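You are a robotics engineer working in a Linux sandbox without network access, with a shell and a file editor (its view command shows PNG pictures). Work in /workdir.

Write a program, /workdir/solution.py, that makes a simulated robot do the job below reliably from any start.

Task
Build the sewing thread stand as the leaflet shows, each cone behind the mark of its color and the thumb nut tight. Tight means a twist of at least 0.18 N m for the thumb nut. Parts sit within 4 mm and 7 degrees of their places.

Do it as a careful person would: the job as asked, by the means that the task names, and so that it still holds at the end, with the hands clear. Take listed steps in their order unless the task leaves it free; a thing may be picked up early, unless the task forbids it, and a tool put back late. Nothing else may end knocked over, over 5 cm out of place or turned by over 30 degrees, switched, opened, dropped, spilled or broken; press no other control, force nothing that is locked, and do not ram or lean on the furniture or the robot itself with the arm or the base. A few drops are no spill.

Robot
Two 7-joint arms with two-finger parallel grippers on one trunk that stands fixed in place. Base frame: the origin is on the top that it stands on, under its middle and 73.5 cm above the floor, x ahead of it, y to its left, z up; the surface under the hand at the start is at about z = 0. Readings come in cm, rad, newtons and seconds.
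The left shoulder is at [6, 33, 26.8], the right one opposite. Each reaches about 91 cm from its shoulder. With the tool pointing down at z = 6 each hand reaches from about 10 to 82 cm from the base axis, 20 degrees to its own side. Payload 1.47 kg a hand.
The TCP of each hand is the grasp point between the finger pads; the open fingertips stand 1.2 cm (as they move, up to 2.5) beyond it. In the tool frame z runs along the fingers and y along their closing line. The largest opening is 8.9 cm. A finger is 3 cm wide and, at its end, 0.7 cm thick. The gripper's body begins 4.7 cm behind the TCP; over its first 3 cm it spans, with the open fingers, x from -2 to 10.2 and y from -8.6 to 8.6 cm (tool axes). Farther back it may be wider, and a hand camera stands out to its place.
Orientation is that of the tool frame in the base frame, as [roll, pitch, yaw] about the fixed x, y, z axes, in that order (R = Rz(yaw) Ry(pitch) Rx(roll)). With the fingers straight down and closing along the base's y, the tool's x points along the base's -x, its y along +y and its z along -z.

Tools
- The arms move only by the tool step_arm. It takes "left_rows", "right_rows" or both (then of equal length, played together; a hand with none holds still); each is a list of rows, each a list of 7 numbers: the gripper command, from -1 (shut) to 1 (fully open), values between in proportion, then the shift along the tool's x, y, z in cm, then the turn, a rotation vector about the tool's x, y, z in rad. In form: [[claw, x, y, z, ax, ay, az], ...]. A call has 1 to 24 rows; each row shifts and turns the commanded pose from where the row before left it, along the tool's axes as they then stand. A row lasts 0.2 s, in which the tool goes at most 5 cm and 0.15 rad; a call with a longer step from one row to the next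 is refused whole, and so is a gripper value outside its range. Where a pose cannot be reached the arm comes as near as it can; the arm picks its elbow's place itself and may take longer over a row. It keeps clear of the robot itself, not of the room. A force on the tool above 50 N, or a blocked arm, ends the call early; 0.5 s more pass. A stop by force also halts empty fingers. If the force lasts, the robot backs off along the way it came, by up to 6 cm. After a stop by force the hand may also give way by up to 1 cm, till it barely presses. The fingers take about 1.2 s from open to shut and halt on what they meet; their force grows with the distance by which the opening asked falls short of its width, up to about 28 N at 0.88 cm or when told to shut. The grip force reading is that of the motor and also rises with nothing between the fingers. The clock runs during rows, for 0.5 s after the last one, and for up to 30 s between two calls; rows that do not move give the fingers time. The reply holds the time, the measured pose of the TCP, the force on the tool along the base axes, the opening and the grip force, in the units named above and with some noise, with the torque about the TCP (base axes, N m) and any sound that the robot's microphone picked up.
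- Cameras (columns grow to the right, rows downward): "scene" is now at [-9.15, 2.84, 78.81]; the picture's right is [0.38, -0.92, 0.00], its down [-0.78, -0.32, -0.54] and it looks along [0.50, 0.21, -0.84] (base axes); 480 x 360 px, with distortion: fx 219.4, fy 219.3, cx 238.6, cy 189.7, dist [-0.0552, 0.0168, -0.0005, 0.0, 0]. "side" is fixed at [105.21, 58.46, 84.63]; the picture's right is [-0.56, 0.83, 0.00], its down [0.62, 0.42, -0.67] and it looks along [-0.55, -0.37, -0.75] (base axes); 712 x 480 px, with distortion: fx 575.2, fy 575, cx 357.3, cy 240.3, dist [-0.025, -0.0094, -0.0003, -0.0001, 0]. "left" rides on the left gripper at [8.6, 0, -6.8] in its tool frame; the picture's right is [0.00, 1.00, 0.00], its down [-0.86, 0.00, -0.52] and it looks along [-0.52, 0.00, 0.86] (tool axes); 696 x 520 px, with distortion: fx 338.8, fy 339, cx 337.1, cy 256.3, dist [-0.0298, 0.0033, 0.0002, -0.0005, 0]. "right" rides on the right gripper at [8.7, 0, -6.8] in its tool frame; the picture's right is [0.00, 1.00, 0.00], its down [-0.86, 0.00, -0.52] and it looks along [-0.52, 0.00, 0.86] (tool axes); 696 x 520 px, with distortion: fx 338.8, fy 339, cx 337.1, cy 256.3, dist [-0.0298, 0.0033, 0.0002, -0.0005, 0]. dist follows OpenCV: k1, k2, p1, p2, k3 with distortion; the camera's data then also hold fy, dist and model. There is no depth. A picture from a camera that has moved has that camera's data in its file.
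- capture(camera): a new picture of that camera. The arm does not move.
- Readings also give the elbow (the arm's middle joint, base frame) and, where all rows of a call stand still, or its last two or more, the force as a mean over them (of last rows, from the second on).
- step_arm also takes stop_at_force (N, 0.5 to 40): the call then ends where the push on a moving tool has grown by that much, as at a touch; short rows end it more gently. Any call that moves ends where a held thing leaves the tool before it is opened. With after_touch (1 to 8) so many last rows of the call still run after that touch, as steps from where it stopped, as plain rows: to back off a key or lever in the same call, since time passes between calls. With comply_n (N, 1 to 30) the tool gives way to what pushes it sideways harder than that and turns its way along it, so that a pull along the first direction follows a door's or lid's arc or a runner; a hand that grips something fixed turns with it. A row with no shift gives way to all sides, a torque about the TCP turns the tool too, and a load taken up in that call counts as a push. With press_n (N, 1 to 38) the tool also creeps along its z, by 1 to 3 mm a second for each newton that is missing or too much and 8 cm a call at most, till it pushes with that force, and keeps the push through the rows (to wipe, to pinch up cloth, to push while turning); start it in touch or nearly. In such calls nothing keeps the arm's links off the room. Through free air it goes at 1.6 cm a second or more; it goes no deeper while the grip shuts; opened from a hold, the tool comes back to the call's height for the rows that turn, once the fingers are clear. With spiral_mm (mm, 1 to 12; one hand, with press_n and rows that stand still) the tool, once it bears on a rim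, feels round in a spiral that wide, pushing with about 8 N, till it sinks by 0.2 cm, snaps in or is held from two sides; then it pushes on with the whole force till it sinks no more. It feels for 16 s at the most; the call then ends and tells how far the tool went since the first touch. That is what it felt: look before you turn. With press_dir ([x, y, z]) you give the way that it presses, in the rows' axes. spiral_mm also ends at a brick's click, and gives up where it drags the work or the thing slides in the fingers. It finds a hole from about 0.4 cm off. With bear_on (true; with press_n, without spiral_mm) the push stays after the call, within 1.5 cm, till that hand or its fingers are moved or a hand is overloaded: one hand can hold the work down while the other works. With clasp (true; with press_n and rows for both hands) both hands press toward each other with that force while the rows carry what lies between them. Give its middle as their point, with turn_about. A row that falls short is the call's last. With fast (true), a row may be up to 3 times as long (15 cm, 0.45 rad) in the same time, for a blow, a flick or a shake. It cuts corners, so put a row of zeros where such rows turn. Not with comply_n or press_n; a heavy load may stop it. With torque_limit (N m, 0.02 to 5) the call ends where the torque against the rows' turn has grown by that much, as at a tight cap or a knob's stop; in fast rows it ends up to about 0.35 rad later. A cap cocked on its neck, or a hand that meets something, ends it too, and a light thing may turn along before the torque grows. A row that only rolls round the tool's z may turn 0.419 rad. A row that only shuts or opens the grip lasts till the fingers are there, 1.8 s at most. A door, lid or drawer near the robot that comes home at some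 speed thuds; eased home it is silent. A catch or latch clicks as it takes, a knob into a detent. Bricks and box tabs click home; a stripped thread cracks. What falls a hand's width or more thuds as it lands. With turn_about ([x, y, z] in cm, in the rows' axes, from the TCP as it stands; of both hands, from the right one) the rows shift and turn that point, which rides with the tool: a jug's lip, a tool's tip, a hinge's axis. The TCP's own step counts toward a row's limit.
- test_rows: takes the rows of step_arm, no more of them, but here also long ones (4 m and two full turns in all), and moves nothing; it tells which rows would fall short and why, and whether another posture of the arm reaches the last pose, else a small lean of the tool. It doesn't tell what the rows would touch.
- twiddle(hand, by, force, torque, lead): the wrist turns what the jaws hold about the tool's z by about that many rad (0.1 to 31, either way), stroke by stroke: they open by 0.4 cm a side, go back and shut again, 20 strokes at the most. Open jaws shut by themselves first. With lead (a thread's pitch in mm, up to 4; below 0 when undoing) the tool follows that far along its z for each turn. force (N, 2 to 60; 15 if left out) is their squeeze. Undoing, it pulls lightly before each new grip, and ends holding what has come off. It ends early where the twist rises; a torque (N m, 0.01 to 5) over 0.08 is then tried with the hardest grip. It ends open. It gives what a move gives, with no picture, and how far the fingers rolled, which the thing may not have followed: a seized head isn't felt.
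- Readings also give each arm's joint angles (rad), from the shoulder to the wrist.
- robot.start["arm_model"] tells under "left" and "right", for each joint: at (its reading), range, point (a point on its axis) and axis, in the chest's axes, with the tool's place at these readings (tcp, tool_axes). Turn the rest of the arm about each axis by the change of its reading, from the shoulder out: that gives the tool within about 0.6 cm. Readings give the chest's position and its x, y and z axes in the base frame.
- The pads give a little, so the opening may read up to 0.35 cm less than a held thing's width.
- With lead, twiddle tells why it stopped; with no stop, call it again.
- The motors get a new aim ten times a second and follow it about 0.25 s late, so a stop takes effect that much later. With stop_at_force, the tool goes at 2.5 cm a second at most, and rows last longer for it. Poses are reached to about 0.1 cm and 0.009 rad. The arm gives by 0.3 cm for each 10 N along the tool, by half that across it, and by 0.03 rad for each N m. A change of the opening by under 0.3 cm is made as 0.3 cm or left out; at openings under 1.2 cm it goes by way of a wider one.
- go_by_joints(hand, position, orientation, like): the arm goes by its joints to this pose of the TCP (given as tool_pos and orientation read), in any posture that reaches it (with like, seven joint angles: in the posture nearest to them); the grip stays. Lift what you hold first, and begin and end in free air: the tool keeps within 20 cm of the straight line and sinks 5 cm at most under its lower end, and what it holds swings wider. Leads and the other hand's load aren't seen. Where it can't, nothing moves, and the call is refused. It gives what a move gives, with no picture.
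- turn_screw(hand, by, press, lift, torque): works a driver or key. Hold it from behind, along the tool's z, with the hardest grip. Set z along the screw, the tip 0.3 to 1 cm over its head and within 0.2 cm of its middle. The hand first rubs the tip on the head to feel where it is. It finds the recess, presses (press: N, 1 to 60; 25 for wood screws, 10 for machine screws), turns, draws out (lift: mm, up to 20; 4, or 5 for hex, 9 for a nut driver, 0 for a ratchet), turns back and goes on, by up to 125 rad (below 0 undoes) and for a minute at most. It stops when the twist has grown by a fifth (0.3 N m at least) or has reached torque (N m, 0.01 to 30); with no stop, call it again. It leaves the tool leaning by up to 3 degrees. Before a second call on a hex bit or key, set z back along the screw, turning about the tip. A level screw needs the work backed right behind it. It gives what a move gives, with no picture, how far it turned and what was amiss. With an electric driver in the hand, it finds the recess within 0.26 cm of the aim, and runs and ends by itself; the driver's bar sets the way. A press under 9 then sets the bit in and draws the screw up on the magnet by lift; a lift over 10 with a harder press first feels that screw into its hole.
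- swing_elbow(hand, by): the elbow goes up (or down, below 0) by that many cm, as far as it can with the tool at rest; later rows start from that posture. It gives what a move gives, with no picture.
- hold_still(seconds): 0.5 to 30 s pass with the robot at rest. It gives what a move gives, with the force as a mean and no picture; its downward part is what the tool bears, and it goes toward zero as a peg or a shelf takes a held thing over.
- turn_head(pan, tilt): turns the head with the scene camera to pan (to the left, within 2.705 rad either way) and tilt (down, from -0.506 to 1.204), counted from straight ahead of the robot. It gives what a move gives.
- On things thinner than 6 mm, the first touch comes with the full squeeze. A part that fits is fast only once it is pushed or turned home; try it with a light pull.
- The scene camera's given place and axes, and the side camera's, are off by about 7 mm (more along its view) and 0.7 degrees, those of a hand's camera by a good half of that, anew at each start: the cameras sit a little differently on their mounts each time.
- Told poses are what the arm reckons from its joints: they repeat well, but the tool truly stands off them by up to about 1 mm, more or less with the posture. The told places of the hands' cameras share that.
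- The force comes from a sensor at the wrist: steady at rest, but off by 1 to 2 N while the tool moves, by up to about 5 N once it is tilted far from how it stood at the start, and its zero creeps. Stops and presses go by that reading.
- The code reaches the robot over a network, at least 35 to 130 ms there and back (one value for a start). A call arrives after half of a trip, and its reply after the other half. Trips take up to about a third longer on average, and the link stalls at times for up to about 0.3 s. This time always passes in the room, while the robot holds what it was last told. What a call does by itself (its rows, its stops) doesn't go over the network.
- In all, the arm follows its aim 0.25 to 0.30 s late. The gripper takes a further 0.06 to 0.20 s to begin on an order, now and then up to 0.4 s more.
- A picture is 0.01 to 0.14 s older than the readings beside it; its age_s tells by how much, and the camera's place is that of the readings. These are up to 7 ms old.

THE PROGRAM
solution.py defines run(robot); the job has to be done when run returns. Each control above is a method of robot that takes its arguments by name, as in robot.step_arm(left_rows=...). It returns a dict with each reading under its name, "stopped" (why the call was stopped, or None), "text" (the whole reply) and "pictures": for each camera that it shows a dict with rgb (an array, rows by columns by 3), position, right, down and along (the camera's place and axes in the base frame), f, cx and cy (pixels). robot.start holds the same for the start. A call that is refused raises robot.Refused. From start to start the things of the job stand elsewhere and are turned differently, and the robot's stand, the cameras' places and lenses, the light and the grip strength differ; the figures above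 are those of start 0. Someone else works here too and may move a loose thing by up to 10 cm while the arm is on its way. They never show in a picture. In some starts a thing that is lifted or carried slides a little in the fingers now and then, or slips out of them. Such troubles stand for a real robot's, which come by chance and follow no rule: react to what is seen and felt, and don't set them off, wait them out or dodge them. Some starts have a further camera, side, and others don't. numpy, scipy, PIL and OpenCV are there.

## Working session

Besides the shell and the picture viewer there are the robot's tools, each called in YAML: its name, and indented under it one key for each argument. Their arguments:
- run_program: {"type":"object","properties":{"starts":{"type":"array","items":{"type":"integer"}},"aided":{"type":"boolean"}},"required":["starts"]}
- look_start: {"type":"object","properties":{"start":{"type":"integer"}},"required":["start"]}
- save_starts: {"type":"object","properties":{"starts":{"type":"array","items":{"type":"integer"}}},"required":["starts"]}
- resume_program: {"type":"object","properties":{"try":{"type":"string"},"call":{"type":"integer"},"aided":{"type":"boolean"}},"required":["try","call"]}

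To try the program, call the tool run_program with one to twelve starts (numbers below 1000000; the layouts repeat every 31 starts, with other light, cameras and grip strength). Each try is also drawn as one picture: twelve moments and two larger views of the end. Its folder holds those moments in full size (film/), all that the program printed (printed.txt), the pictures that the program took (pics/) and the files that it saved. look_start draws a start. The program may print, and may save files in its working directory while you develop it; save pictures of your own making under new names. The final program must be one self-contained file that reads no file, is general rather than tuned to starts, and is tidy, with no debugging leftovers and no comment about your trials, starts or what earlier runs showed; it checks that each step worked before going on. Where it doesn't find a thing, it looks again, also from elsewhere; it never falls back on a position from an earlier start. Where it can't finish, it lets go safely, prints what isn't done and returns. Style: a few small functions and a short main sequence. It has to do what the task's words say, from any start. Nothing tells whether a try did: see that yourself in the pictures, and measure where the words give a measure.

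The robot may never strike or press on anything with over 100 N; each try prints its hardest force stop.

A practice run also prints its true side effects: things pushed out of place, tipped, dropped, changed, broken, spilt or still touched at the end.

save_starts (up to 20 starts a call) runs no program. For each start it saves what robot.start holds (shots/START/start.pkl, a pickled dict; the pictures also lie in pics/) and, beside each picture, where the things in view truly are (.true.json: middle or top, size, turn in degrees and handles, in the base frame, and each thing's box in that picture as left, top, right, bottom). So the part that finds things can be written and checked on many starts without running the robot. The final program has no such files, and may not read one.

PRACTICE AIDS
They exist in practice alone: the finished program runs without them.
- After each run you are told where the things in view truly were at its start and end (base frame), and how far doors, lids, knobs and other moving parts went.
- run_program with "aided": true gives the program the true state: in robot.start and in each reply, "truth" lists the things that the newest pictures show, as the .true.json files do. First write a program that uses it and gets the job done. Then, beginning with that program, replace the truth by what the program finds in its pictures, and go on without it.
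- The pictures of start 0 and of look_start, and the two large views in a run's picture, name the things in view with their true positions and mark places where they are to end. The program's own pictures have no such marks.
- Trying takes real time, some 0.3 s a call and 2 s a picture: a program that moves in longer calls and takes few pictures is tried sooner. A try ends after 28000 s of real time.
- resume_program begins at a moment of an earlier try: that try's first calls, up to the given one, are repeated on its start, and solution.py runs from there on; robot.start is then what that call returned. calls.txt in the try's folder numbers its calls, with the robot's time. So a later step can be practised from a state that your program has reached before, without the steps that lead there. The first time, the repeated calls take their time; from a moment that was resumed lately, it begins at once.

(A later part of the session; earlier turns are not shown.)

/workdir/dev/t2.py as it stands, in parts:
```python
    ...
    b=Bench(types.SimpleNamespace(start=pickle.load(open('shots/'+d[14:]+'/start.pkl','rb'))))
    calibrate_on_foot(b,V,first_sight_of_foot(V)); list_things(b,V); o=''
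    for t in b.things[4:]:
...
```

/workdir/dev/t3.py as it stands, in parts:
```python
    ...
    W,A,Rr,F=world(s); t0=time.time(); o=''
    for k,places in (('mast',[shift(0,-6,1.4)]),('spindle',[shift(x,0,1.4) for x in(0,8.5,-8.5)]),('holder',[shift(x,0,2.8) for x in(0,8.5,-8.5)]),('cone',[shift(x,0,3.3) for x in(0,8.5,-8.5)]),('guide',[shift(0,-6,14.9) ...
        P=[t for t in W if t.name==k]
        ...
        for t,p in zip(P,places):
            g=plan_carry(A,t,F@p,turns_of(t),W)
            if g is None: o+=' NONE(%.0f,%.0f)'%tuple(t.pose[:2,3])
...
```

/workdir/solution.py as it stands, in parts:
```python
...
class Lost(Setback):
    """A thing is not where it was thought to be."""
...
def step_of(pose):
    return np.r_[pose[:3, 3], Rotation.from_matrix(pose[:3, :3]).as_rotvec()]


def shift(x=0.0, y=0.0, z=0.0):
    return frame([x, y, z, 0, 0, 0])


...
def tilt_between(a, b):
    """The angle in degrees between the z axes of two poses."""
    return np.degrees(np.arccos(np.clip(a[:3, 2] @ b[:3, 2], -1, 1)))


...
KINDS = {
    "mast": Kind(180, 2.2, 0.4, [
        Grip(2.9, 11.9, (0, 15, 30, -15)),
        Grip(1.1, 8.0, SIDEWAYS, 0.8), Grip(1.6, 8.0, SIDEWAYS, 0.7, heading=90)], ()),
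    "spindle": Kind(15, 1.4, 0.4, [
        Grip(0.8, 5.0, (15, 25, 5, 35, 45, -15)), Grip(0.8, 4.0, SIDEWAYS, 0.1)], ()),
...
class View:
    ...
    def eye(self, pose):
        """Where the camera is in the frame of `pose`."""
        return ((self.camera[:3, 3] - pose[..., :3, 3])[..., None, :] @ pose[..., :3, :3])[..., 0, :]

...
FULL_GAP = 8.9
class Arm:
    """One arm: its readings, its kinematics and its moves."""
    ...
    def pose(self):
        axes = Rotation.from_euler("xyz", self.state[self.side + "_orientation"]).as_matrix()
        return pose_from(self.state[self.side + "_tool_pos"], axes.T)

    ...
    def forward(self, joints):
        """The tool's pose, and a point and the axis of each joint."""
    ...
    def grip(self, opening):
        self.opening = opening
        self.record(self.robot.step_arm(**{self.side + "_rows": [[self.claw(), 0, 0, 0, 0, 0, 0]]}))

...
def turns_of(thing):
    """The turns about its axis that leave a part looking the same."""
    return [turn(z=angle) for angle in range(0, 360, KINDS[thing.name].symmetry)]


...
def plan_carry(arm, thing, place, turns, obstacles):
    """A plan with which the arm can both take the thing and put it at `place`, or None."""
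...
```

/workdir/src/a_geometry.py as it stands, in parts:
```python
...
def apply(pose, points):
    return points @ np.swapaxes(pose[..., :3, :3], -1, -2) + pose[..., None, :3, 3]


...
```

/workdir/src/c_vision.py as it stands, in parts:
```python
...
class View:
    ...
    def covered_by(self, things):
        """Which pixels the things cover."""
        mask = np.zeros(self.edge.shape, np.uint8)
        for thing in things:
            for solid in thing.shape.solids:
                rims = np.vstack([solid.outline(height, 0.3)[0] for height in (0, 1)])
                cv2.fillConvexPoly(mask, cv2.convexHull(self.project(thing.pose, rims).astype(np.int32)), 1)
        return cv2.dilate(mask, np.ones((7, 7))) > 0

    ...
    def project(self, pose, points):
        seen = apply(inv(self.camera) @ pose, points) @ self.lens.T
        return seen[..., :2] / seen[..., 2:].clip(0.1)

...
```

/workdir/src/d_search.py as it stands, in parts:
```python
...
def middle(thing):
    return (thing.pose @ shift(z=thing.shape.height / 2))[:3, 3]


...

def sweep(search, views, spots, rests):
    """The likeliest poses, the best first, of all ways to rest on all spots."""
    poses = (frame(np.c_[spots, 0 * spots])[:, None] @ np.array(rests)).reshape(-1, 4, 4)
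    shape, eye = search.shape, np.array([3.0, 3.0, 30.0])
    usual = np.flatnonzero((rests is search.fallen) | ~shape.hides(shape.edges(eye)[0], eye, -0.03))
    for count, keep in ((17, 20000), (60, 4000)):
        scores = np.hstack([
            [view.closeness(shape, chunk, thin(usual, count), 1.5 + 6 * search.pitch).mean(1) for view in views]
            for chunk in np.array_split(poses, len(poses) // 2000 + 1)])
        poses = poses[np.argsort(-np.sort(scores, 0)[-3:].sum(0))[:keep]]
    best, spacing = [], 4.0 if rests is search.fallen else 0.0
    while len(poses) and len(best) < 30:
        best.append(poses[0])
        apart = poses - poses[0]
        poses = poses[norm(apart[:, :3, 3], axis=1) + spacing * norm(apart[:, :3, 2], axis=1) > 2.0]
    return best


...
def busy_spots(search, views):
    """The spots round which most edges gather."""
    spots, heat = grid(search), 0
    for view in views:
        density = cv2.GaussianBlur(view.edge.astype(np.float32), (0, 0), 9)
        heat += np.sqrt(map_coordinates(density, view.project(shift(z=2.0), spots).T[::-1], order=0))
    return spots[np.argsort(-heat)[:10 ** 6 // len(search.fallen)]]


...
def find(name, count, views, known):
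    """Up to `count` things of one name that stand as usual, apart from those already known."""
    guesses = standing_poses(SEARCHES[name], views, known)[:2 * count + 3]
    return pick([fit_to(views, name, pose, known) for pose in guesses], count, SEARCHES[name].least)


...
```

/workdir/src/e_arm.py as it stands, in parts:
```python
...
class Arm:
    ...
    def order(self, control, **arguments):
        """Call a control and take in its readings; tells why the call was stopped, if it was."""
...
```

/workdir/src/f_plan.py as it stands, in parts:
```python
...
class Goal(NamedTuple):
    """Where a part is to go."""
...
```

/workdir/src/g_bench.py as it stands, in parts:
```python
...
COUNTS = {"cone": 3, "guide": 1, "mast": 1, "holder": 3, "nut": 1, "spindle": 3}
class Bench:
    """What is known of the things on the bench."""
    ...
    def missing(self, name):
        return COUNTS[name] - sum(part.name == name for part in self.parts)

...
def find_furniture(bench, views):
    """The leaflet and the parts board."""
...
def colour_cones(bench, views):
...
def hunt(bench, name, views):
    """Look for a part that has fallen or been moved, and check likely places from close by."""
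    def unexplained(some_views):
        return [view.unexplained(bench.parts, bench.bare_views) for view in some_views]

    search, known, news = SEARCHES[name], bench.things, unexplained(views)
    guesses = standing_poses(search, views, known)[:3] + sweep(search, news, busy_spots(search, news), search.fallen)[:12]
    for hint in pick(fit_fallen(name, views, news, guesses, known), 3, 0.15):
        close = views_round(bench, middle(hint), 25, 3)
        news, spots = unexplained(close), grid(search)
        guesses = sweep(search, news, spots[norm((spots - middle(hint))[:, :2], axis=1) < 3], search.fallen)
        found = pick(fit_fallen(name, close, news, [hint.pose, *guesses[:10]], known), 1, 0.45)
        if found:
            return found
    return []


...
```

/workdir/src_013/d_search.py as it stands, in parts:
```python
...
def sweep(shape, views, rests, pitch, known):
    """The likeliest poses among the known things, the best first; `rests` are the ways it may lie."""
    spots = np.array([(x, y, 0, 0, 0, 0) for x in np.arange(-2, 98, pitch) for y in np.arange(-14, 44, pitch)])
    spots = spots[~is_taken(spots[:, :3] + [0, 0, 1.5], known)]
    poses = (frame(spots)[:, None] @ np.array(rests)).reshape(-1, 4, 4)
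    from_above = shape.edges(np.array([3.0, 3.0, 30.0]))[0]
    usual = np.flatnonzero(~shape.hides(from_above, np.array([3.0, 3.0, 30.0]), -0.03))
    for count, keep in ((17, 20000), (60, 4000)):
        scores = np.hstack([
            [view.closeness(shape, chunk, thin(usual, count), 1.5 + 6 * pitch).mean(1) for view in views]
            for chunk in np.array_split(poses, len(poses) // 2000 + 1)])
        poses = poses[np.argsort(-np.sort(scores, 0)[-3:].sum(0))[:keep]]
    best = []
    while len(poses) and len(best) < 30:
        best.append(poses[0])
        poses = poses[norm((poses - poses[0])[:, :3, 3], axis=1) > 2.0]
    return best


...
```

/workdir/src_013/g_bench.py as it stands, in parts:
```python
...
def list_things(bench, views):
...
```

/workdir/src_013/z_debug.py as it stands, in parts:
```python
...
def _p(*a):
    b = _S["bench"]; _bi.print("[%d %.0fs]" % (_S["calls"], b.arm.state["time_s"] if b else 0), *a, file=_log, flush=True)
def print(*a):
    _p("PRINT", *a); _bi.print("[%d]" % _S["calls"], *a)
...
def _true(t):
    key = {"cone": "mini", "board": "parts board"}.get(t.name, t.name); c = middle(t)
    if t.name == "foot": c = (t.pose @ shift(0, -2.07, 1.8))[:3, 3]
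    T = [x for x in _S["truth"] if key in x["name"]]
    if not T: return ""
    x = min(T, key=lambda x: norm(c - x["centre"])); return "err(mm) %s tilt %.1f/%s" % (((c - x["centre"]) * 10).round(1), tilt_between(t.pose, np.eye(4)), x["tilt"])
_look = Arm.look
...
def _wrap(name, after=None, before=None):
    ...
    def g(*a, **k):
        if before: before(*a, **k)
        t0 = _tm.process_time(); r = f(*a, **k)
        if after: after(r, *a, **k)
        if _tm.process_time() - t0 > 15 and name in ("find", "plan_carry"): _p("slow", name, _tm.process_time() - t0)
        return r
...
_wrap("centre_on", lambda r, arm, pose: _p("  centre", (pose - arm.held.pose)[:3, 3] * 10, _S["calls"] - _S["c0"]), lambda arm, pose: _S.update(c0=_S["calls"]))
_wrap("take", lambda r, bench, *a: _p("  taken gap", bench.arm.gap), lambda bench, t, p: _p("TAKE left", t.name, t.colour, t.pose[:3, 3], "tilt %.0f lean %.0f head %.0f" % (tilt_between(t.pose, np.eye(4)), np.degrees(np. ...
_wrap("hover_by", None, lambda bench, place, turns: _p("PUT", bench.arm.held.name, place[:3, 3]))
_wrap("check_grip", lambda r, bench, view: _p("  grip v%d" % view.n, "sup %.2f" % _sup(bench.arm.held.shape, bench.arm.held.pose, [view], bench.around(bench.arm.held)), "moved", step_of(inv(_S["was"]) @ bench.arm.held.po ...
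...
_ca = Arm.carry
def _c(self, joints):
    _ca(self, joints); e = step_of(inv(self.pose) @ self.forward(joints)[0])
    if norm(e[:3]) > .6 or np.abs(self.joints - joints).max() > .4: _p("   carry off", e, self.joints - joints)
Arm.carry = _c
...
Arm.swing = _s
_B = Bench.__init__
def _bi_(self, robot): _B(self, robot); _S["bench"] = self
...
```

View /workdir/pics/h_013_start20.png

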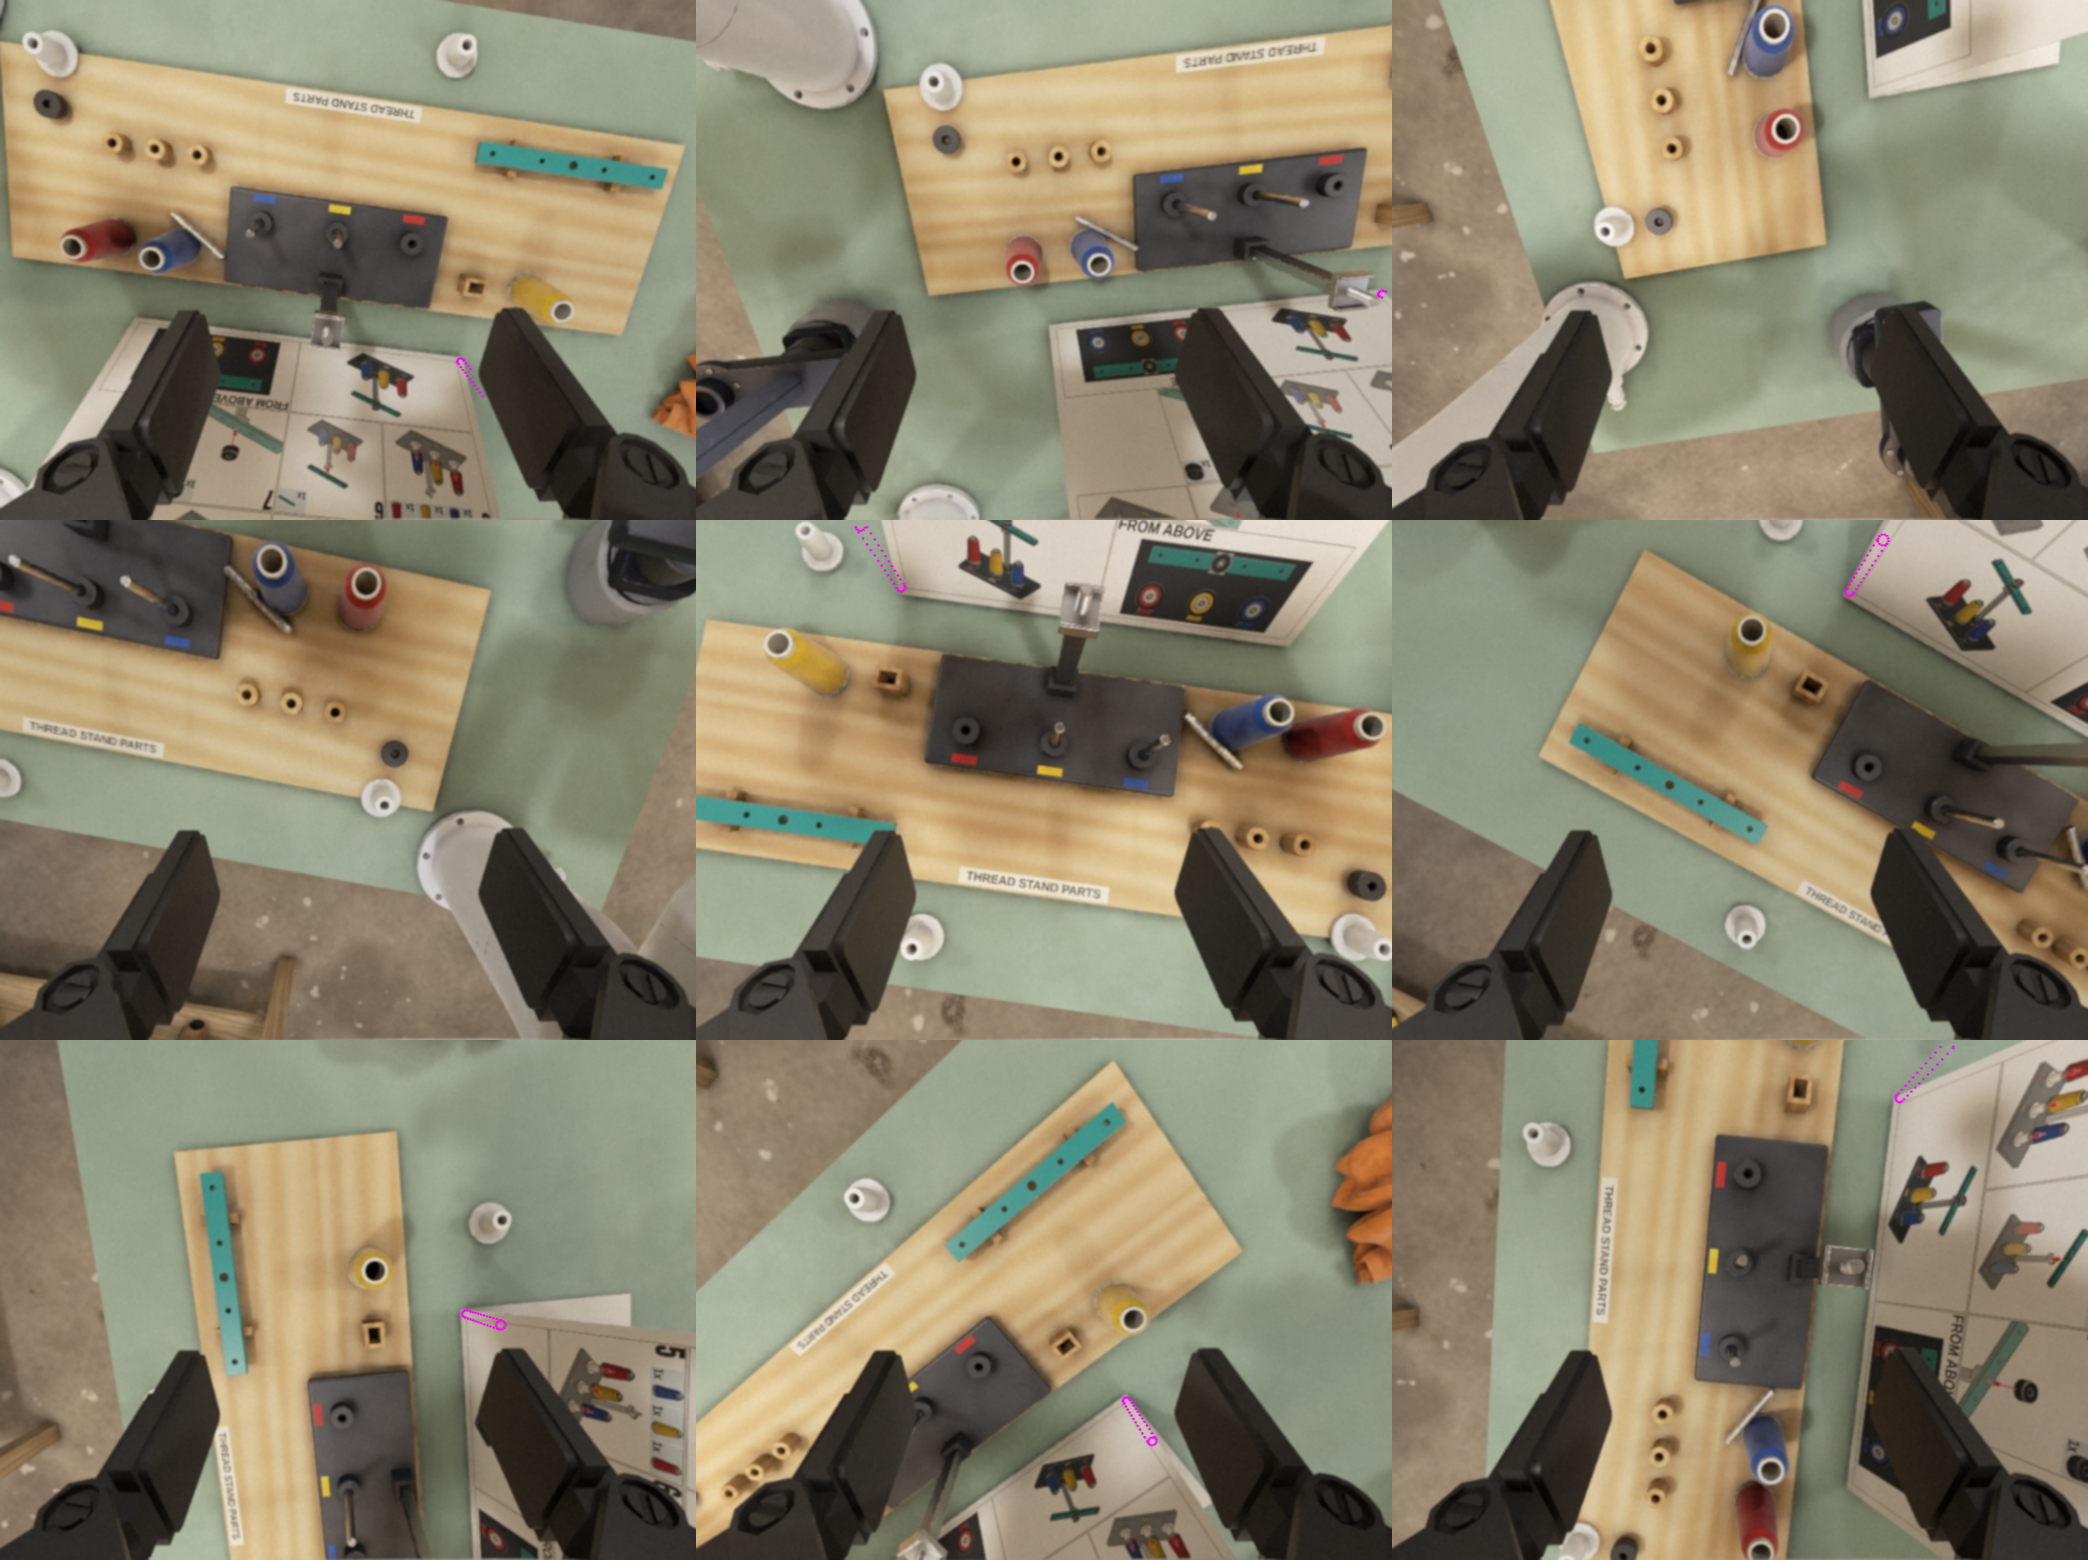

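```bash
cd /workdir && python - <<'E'
f='src/c_vision.py'
s=open(f).read()
s=s.replace('''                cv2.fillConvexPoly(mask, cv2.convexHull(self.project(thing.pose, rims).astype(np.int32)), 1)
''','''                if apply(inv(self.camera) @ thing.pose, rims)[:, 2].min() > 2:
                    cv2.fillConvexPoly(mask, cv2.convexHull(self.project(thing.pose, rims).astype(np.int32)), 1)
''')
open(f,'w').write(s)
E
OMP_NUM_THREADS=1 python dev/t8.py
```

```text
013_start20 spindle 675 times [ 0.3   2.13 23.57  3.25]
   [34.12 10.19  2.67] tilt 90 q 0.47 sup 0.53
   [34.13 10.2   2.59] tilt 89 q 0.46 sup 0.52
   [35.19  9.76  5.61] tilt 41 q 0.37 sup 0.42
   [33.72 10.48  4.03] tilt 49 q 0.36 sup 0.44
   [35.03 10.    3.88] tilt 45 q 0.30 sup 0.35
   [33.41 10.73  4.34] tilt 62 q 0.27 sup 0.34
  true {((50.0, 12.7, 6.3), 0), ((34.2, 10.1, 2.0), 80), ((41.7, 12.6, 6.3), 4)}
013_start0 holder 480 times [ 0.26  4.85 25.21  5.31]
   [44.69 14.45  4.01] tilt 0 q 0.85 sup 0.91
   [44.68 14.45  4.01] tilt 0 q 0.85 sup 0.91
   [44.69 14.45  4.01] tilt 0 q 0.85 sup 0.91
   [44.68 14.45  4.02] tilt 0 q 0.84 sup 0.90
   [44.68 14.45  4.01] tilt 0 q 0.83 sup 0.90
   [44.41 14.6   2.65] tilt 3 q 0.33 sup 0.42
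  true {((44.7, 14.5, 3.9), 0), ((85.4, 6.7, 2.5), 0), ((50.1, 12.7, 5.3), 0)}
```

View /workdir/pics/h_013_start20.png

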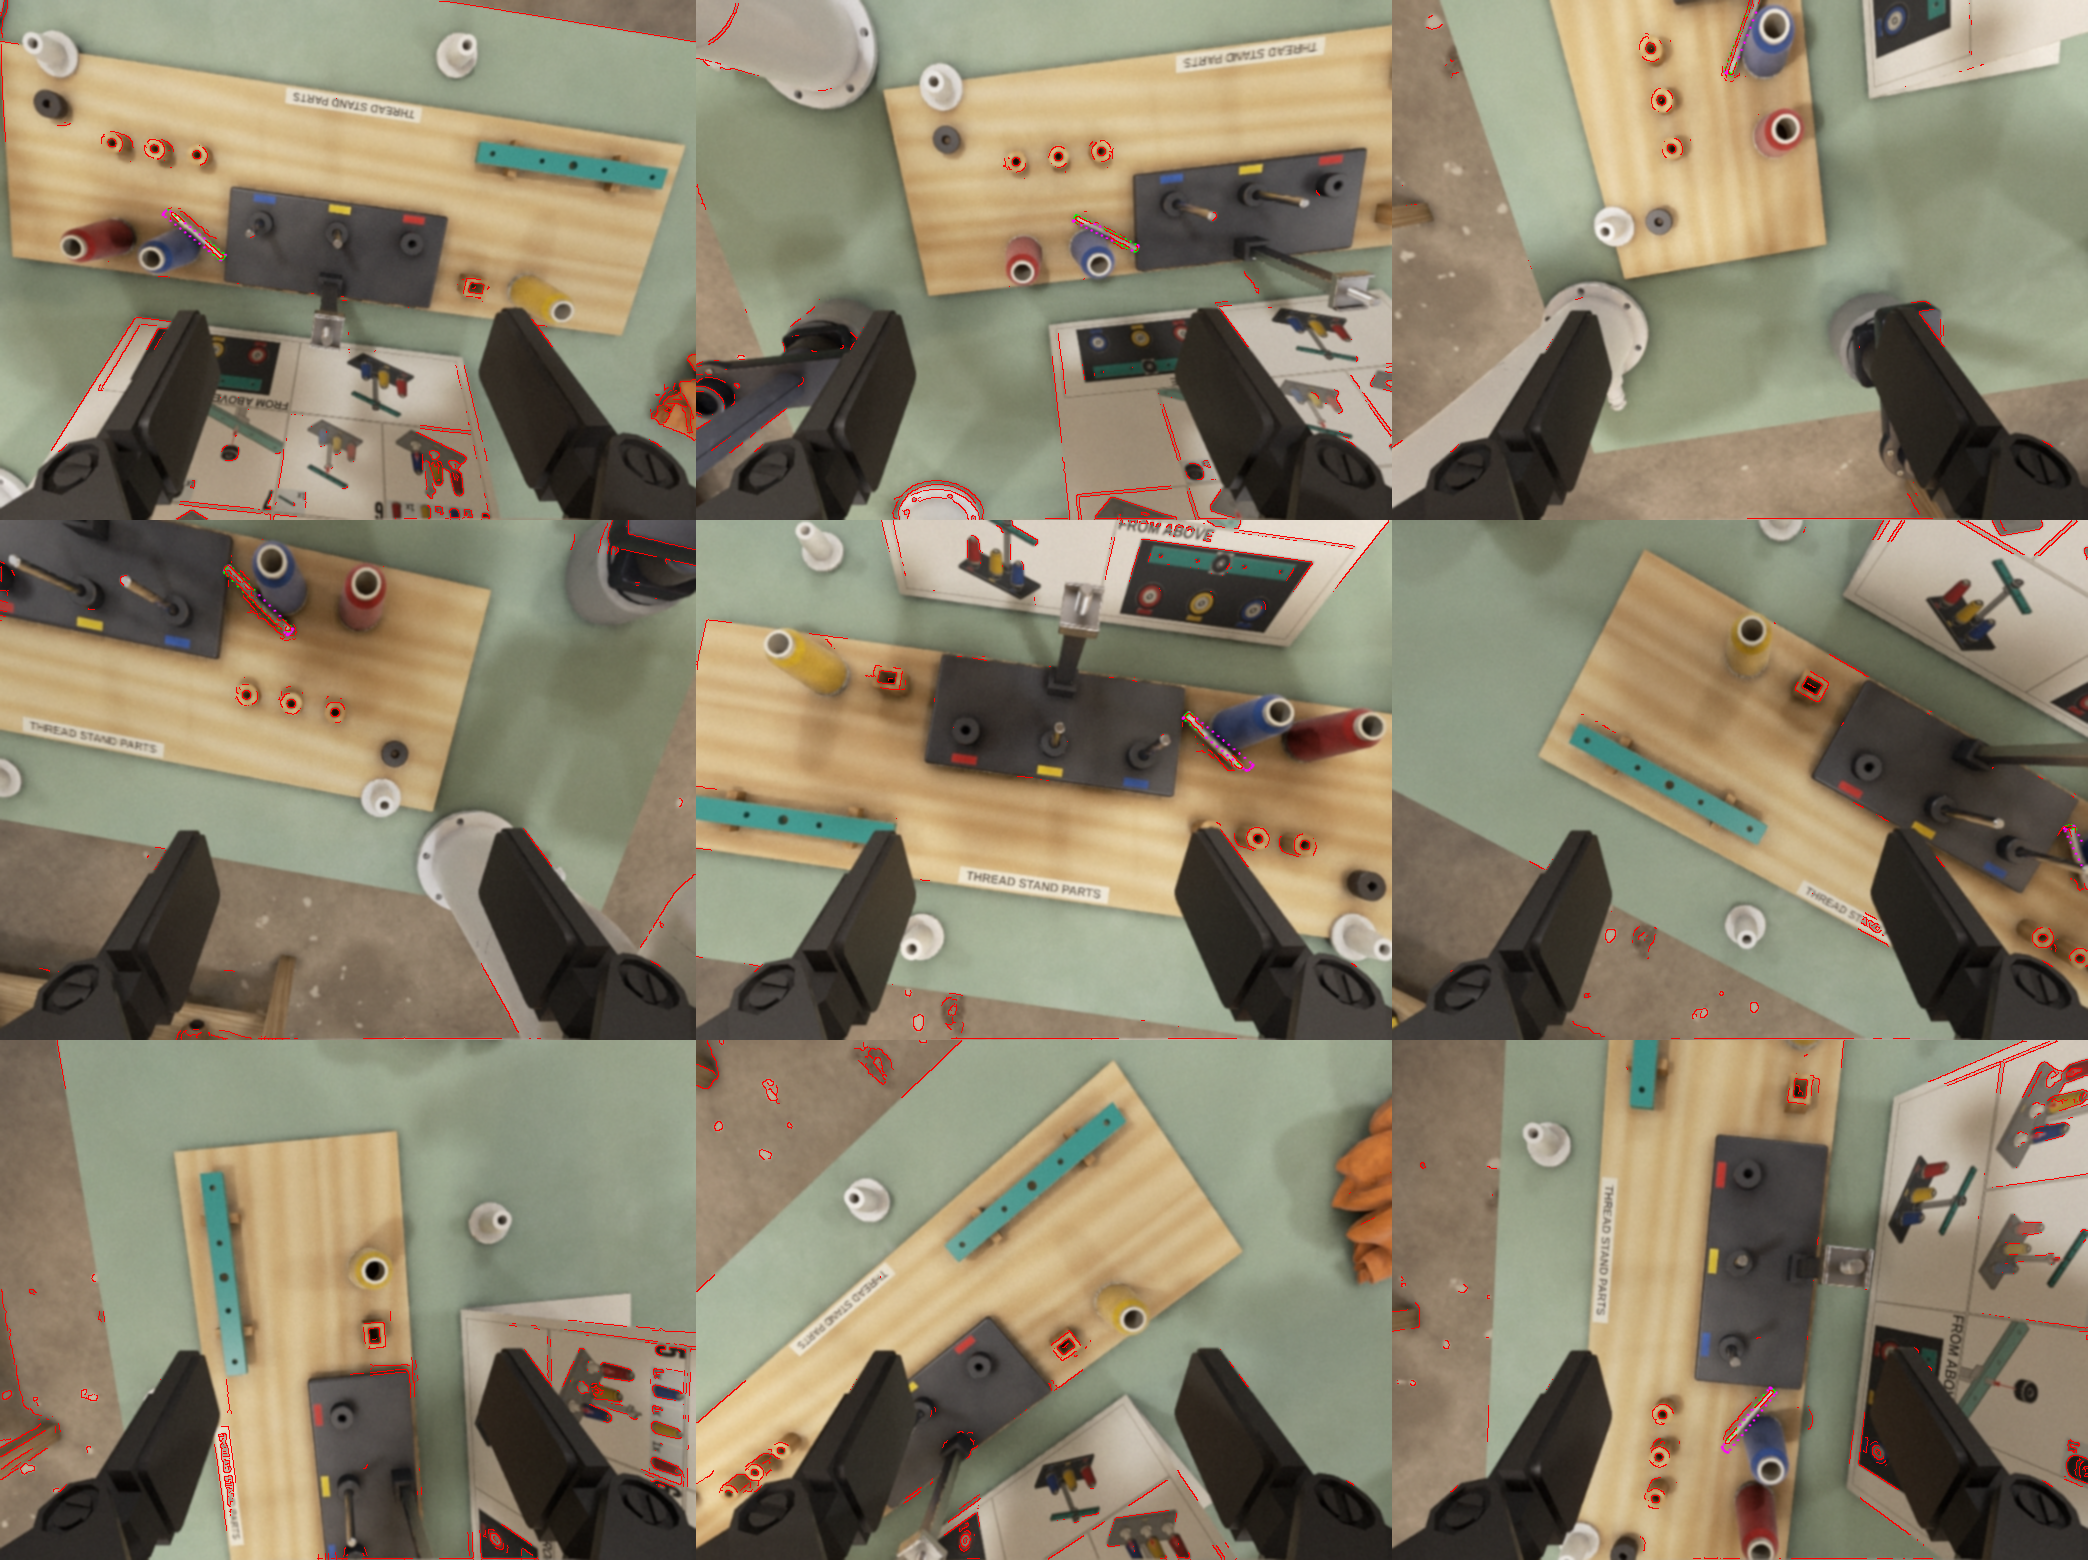

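```bash
cd /workdir && python - <<'E'
def sub(f,a,b,c=1):
    s=open(f).read(); assert a in s,(f,a); open(f,'w').write(s.replace(a,b,c))
f='src/d_search.py'
sub(f,'''def sweep(search, views, spots, rests):
    """The likeliest poses, the best first, of all ways to rest on all spots."""''','''def sweep(search, views, spots, rests, apart=2.0):
    """Of all ways to rest on all spots the likeliest poses, `apart` from each other, the best first."""''')
sub(f,'''    shape, eye = search.shape, np.array([3.0, 3.0, 30.0])
    usual = np.flatnonzero((rests is search.fallen) | ''','''    shape, eye, fallen = search.shape, np.array([3.0, 3.0, 30.0]), rests is search.fallen
    usual = np.flatnonzero(fallen | ''')
sub(f,"np.sort(scores, 0)[-3:]","np.sort(scores, 0)[-3 - 2 * fallen:]")
sub(f,'''    best, spacing = [], 4.0 if rests is search.fallen else 0.0
''','''    best = []
''')
sub(f,'''        apart = poses - poses[0]
        poses = poses[norm(apart[:, :3, 3], axis=1) + spacing * norm(apart[:, :3, 2], axis=1) > 2.0]
''','''        poses = poses[norm((poses - poses[0])[:, :3], axis=1) @ [0, 0, 2 * fallen, 1] > apart]
''')
sub(f,"10 ** 6 // len","500000 // len")
f='src/g_bench.py'
sub(f,"< 3], search.fallen)","< 3], search.fallen, 0.7)")
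sub(f,"*guesses[:10]","*guesses[:16]")
f='src/z_debug.py'
s=open(f).read()
a=s.index('_wrap("hover_by"'); b=s.index('\n',a)
s=s[:a]+'''_wrap("hover_by", lambda r, bench, goal: _p("PUT", bench.arm.held.name, r[:3, 3], "tilt %.0f hand %.0f" % (tilt_between(r, np.eye(4)), 180 - tilt_between(bench.arm.pose, np.eye(4)))))
_wrap("hunt", lambda r, bench, name, views: _p("HUNT", name, "v%d" % views[0].n, [(middle(t).round(1).tolist(), _true(t)) for t in r]))
def _ff(r, name, views, *a):
    _p("   fallen", name, "v%d" % views[0].n, [(middle(t).round(1).tolist(), round(tilt_between(t.pose, np.eye(4))), round(float(q), 2)) for t, q in sorted(r, key=lambda f: -f[1])[:4]])
_wrap("fit_fallen", _ff)
_wrap("check_loose", lambda r, bench, views: _p("  loose v%d" % views[0].n, " ".join("%s%s" % (t.name[0], middle(t).round().astype(int).tolist()) for t in bench.loose), "missing", [n for n in COUNTS if bench.missing(n)]))
_wrap("plan_carry", lambda r, arm, t, goal, o: r is None and _p("   no plan", t.name, middle(t), "depth", goal.depth))'''+s[b:]
s=s.replace('''"tilt %.0f lean %.0f head %.0f" % (tilt_between(t.pose, np.eye(4)),''','''"grip %d open %.1f hand %.0f tilt %.0f lean %.0f head %.0f" % ([g is p.grip for g in KINDS[t.name].grips].index(True), p.opening, 180 - tilt_between(t.pose @ p.heading @ p.grasp, np.eye(4)), tilt_between(t.pose, np.eye(4)),''')
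s=s.replace('''def _c(self, joints):
    _ca(self, joints);''','''def _c(self, start, joints):
    _ca(self, start, joints);''').replace('''if norm(e[:3]) > .6 or np.abs(self.joints - joints).max() > .4: _p("   carry off", e, self.joints - joints)''','''if norm(e[:3]) > .6 or np.abs(self.joints - joints).max() > .8: _p("   carry off", e, self.joints - joints, self.forward(self.joints)[1][3] - self.forward(joints)[1][3])''')
s=s.replace('name in ("find", "plan_carry")','name in ("find", "plan_carry", "hunt")')
s=s.replace('''    x = min(T, key=lambda x: norm(c - x["centre"])); return''','''    x = min(T, key=lambda x: norm(c - x["centre"])); return''')
s=s.replace('''_B = Bench.__init__''','''_DROP = {}
#DROPS
_R = {"rows": None, "n": {}}
_lc = lift_clear
def lift_clear(bench):
    name = bench.arm.held.name; rng = _R.setdefault("rng", np.random.default_rng(int(abs(bench.arm.robot.start["pictures"]["left"]["rgb"].astype(int).sum())) + _DROP.get("seed", 0)))
    _R["rows"] = None
    p, most = _DROP.get(name, (0, 0))
    if _R["n"].get(name, 0) < most and rng.random() < p: _R["rows"] = int(rng.integers(3, 36))
    return _lc(bench)
_fo = Arm.follow
def _f(self, poses, force=None):
    if not self.held or _R["rows"] is None: return _fo(self, poses, force)
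    k = _R["rows"]
    if k >= len(poses): _R["rows"] -= len(poses); return _fo(self, poses, force)
    _R["rows"] = None; name = self.held.name; _R["n"][name] = _R["n"].get(name, 0) + 1
    if k > 20: _fo(self, poses[:k - 5], force); poses = poses[k - 5:]; k = 5
    poses = poses[:k + 2]; claws = [-1.0] * k + [float(min(1, 2 * (self.gap + 0.9) / FULL_GAP - 1))] * 2
    rows = [[c, *step_of(inv(a) @ b).tolist()] for c, a, b in zip(claws, [self.pose, *poses], poses)]
    self.order("step_arm", left_rows=rows + [[claws[-1], 0, 0, 0, 0, 0, 0]] * 2)
    _bi.print("[%d] TEST DROP" % _S["calls"], name, self.held.pose[:3, 3].round(0)); _p("TEST DROP", name, self.held.pose[:3, 3])
    self.grip(0); self.held = None; raise Lost("test drop")
Arm.follow = _f
_B = Bench.__init__''')
open(f,'w').write(s)
E
cat > build.sh <<'E'
#!/bin/sh
cd /workdir
if [ "$1" = final ]; then cat src/[a-y]_*.py > solution.py; else cat src/[a-z]_*.py | sed "s/^#DROPS/_DROP = dict($1)/" > solution.py; fi
python -c "import ast;ast.parse(open('solution.py').read())" && wc -l solution.py
E
python - <<'E'
s=open('/workdir/dev/t3.py').read()
s=s.replace("g=plan_carry(A,t,F@p,turns_of(t),W)","g=plan_carry(A,t,Goal(lambda _:[F@p@h for h in KINDS[k].turns if h[2,2]>0],KINDS[k].depth),W)")
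s=s.replace("shift(0,-6,1.4)]),('spindle',[shift(x,0,1.4)","shift(0,-6,1.4)]),('spindle',[shift(x,0,1.4)")
open('/workdir/dev/t3.py','w').write(s)
s=open('/workdir/dev/t2.py').read()
s=s.replace("list_things(b,V);","find_furniture(b,V); [b.loose.extend(find(n,c,V,b.things)) for n,c in COUNTS.items()]; colour_cones(b,V);")
open('/workdir/dev/t2.py','w').write(s)
E
export OMP_NUM_THREADS=1; (python dev/t6.py; python dev/t3.py 'range(0,31,2)'; python dev/t7.py '013_*') > /tmp/a.txt 2>&1 & python dev/t2.py 0,1,3,4,6,11,15,22,24,26,28,30; wait; cat /tmp/a.txt
```

```text
start0 12  l0.97 b0.71 f0.95 c0.93 c0.90 c0.90 g0.98 m0.77 h0.97 h0.94 h0.88 n0.94 s0.73 s0.70 s0.67 40s
start1 12  l0.97 b0.64 f0.92 c0.92 c0.92 c0.75(0.5) g0.97 m0.74 h0.78 h0.82 h0.80 n0.93 s0.66 s0.64 s0.58 40s
start3 12  l0.98 b0.65 f0.94 c0.95 c0.89 c0.88 g0.98 m0.70 h0.92 h0.89 h0.87 n0.87 s0.73 s0.62 s0.54 41s
start4 12  l0.99 b0.61 f0.94 c0.94 c0.91 c0.78 g0.98 m0.73 h0.85 h0.87 h0.85 n0.96 s0.75 s0.73 s0.66 44s
start6 12  l0.98 b0.73 f0.96 c0.93 c0.90 c0.90 g0.99 m0.78 h0.89 h0.92 h0.85 n0.94 s0.77 s0.72 s0.71 41s
start11 12  l0.99 b0.71 f0.93 c0.94 c0.88 c0.92 g0.98 m0.73 h0.93 h0.88 h0.84 n0.96 s0.70 s0.64 s0.64 40s
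start15 12  l0.94 b0.68 f0.92 c0.96 c0.87 c0.86 g0.99 m0.68 h0.90 h0.90 h0.89 n0.95 s0.65 s0.65 s0.60 38s
start22 12  l0.98 b0.70 f0.94 c0.88 c0.89 c0.81 g0.98 m0.76 h0.88 h0.84 h0.78 n0.90 s0.74 s0.66 s0.63 38s
start24 12  l0.97 b0.64 f0.90 c0.91 c0.83 c0.89 g0.93 m0.67 h0.88 h0.81 h0.80 n0.96 s0.64 s0.63 s0.54 39s
start26 12  l0.97 b0.71 f0.96 c0.96 c0.89 c0.85 g0.97 m0.78 h0.91 h0.92 h0.86 n0.96 s0.76 s0.69 s0.63 37s
start28 12  l0.95 b0.72 f0.94 c0.95 c0.91 c0.89 g0.98 m0.77 h0.96 h0.93 h0.93 n0.93 s0.75 s0.73 s0.70 38s
start30 12  l0.97 b0.71 f0.94 c0.96 c0.91 c0.93 g0.97 m0.77 h0.97 h0.83 h0.77 n0.89 s0.73 s0.65 s0.64 39s
0 ok [41.49 40.28 28.53] [-0.94 -0.5   0.61  2.25  0.29  1.32  2.67] [-0.2  -0.39  0.    2.26  0.    1.27  2.94] R [39.05 -3.77 31.61]
1 ok [22.92 69.31 35.36] [-1.65 -0.29  0.43  1.95  0.12  1.46  1.9 ] [-1.13 -0.26  0.    1.95  0.    1.45  2.01] R [46.35 -0.06 26.61]
0  M 0 S 15 15 15 H 35 25 45 C 20 20 20 G 10 N -20 28s
2  M 0 S 15 15 15 H 25 25 25 C 20 20 20 G 10 N -20 23s
4  M 0 S 15 15 15 H NONE(87,10) 25 25 C 20 20 20 G 10 N -20 29s
6  M 0 S 15 15 15 H 35 25 25 C 20 20 20 G 10 N -20 28s
8  M 0 S 15 15 15 H 25 25 25 C 20 20 20 G 10 N -20 26s
10  M 0 S 15 15 15 H 25 25 25 C 20 20 20 G 10 N -20 24s
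12  M 0 S 15 15 15 H 25 25 25 C 30 20 20 G 10 N -10 23s
14  M 0 S 15 15 15 H 35 25 25 C 20 20 20 G 10 N -20 24s
16  M 0 S 15 15 15 H 25 35 35 C 30 20 20 G 10 N -20 26s
18  M 0 S 15 15 15 H 25 25 35 C 20 20 20 G 10 N -20 25s
20  M 0 S 15 15 15 H 25 25 35 C 20 20 20 G 10 N -20 28s
22  M 0 S 15 15 15 H 25 25 25 C 20 20 20 G 10 N 30 20s
24  M 0 S 15 15 15 H 35 25 25 C 20 20 20 G 10 N -20 22s
26  M 0 S 15 15 15 H 25 25 25 C 20 20 20 G 10 N 10 19s
28  M 0 S 15 15 15 H NONE(86,7) 25 25 C 20 20 20 G 10 N -10 28s
30  M 0 S 15 15 15 H 25 25 25 C 20 20 20 G 10 N 30 20s
013_start0 39 holder gap 1.89 before [ 0.3  -4.91 19.96  0.67  2.  ] after [ 0.3  -0.52  0.06  1.89  2.  ] sup 0.71 0.3s
013_start11 39 spindle gap 0.8 before [ 0.42 -0.42 -0.19  0.9   1.  ] after [ 0.09  2.49 -4.14  0.46  1.  ] sup 0.73 0.2s
013_start11 43 spindle gap 0.8 before [ 3.2   3.27 -1.39  0.82  4.  ] after [1.06 0.71 1.94 5.28 4.  ] sup 0.71 0.2s
013_start11 51 holder gap 2.4 before [-0.49  0.67 -1.75  0.42  3.  ] after [-0.39  2.32 -2.19  0.81  3.  ] sup 0.83 0.3s
013_start11 79 cone gap 3.6 before [-0.62 -0.17 15.35  0.8   1.  ] after [-0.36 -0.56  0.13  0.77  1.  ] sup 0.96 0.3s
013_start11 94 guide gap 2.21 before [-0.63 -0.37  2.26  1.07  2.  ] after [-1.04 -0.21 -0.3   2.36  2.  ] sup 0.92 0.2s
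013_start4 75 nut gap 2.72 before [-3.03 -2.37 -1.72  0.41  2.  ] after [-2.98 -2.3  -1.74  0.3   2.  ] sup 0.70 0.3s
013_start4 76 nut gap 2.72 before [-2.64 -2.24 -1.8   0.33  2.  ] after [-2.58 -2.15 -1.84  0.23  2.  ] sup 0.70 0.3s
013_start4 77 nut gap 2.72 before [-3.   -2.98 -1.39  0.31  2.  ] after [-2.95 -2.91 -1.44  0.19  2.  ] sup 0.75 0.3s
013_start4 78 nut gap 2.72 before [-2.34 -2.59 -2.03  0.27  2.  ] after [-2.31 -2.52 -2.08  0.41  2.  ] sup 0.75 0.3s
013_start4 79 nut gap 2.72 before [-2.48 -2.16 -1.6   0.33  2.  ] after [-2.43 -2.07 -1.64  0.22  2.  ] sup 0.75 0.3s
013_start4 80 nut gap 2.72 before [-2.46 -2.64 -1.83  0.23  2.  ] after [-2.4  -2.57 -1.87  0.38  2.  ] sup 0.74 0.3s
013_start4 81 nut gap 2.72 before [-3.21 -2.21 -1.6   0.34  1.  ] after [-3.16 -2.12 -1.64  0.19  1.  ] sup 0.70 0.3s
013_start4 82 nut gap 2.72 before [-2.55 -2.44 -1.77  0.61  1.  ] after [-2.53 -2.34 -1.81  0.61  1.  ] sup 0.75 0.3s
013_start4 83 nut gap 2.72 before [-3.3  -2.19 -1.81  0.37  2.  ] after [-3.29 -2.17 -1.82  0.3   2.  ] sup 0.72 0.3s
013_start4 84 nut gap 2.72 before [-2.33 -2.17 -1.66  0.25  1.  ] after [-2.26 -2.05 -1.69  0.44  1.  ] sup 0.79 0.3s
```

```bash
cd /workdir && ls && wc -l src/*.py && cat build.sh
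```

```text
build.sh
dev
lay.py
lay2.py
mont.py
pics
runs
shots
solution.py
src
src_013
start0
  188 src/a_geometry.py
  130 src/b_kit.py
  177 src/c_vision.py
  172 src/d_search.py
  145 src/e_arm.py
  172 src/f_plan.py
  178 src/g_bench.py
  175 src/h_handle.py
  275 src/i_steps.py
  113 src/z_debug.py
 1725 total
#!/bin/sh
cd /workdir
if [ "$1" = final ]; then cat src/[a-y]_*.py > solution.py; else cat src/[a-z]_*.py | sed "s/^#DROPS/_DROP = dict($1)/" > solution.py; fi
python -c "import ast;ast.parse(open('solution.py').read())" && wc -l solution.py
```

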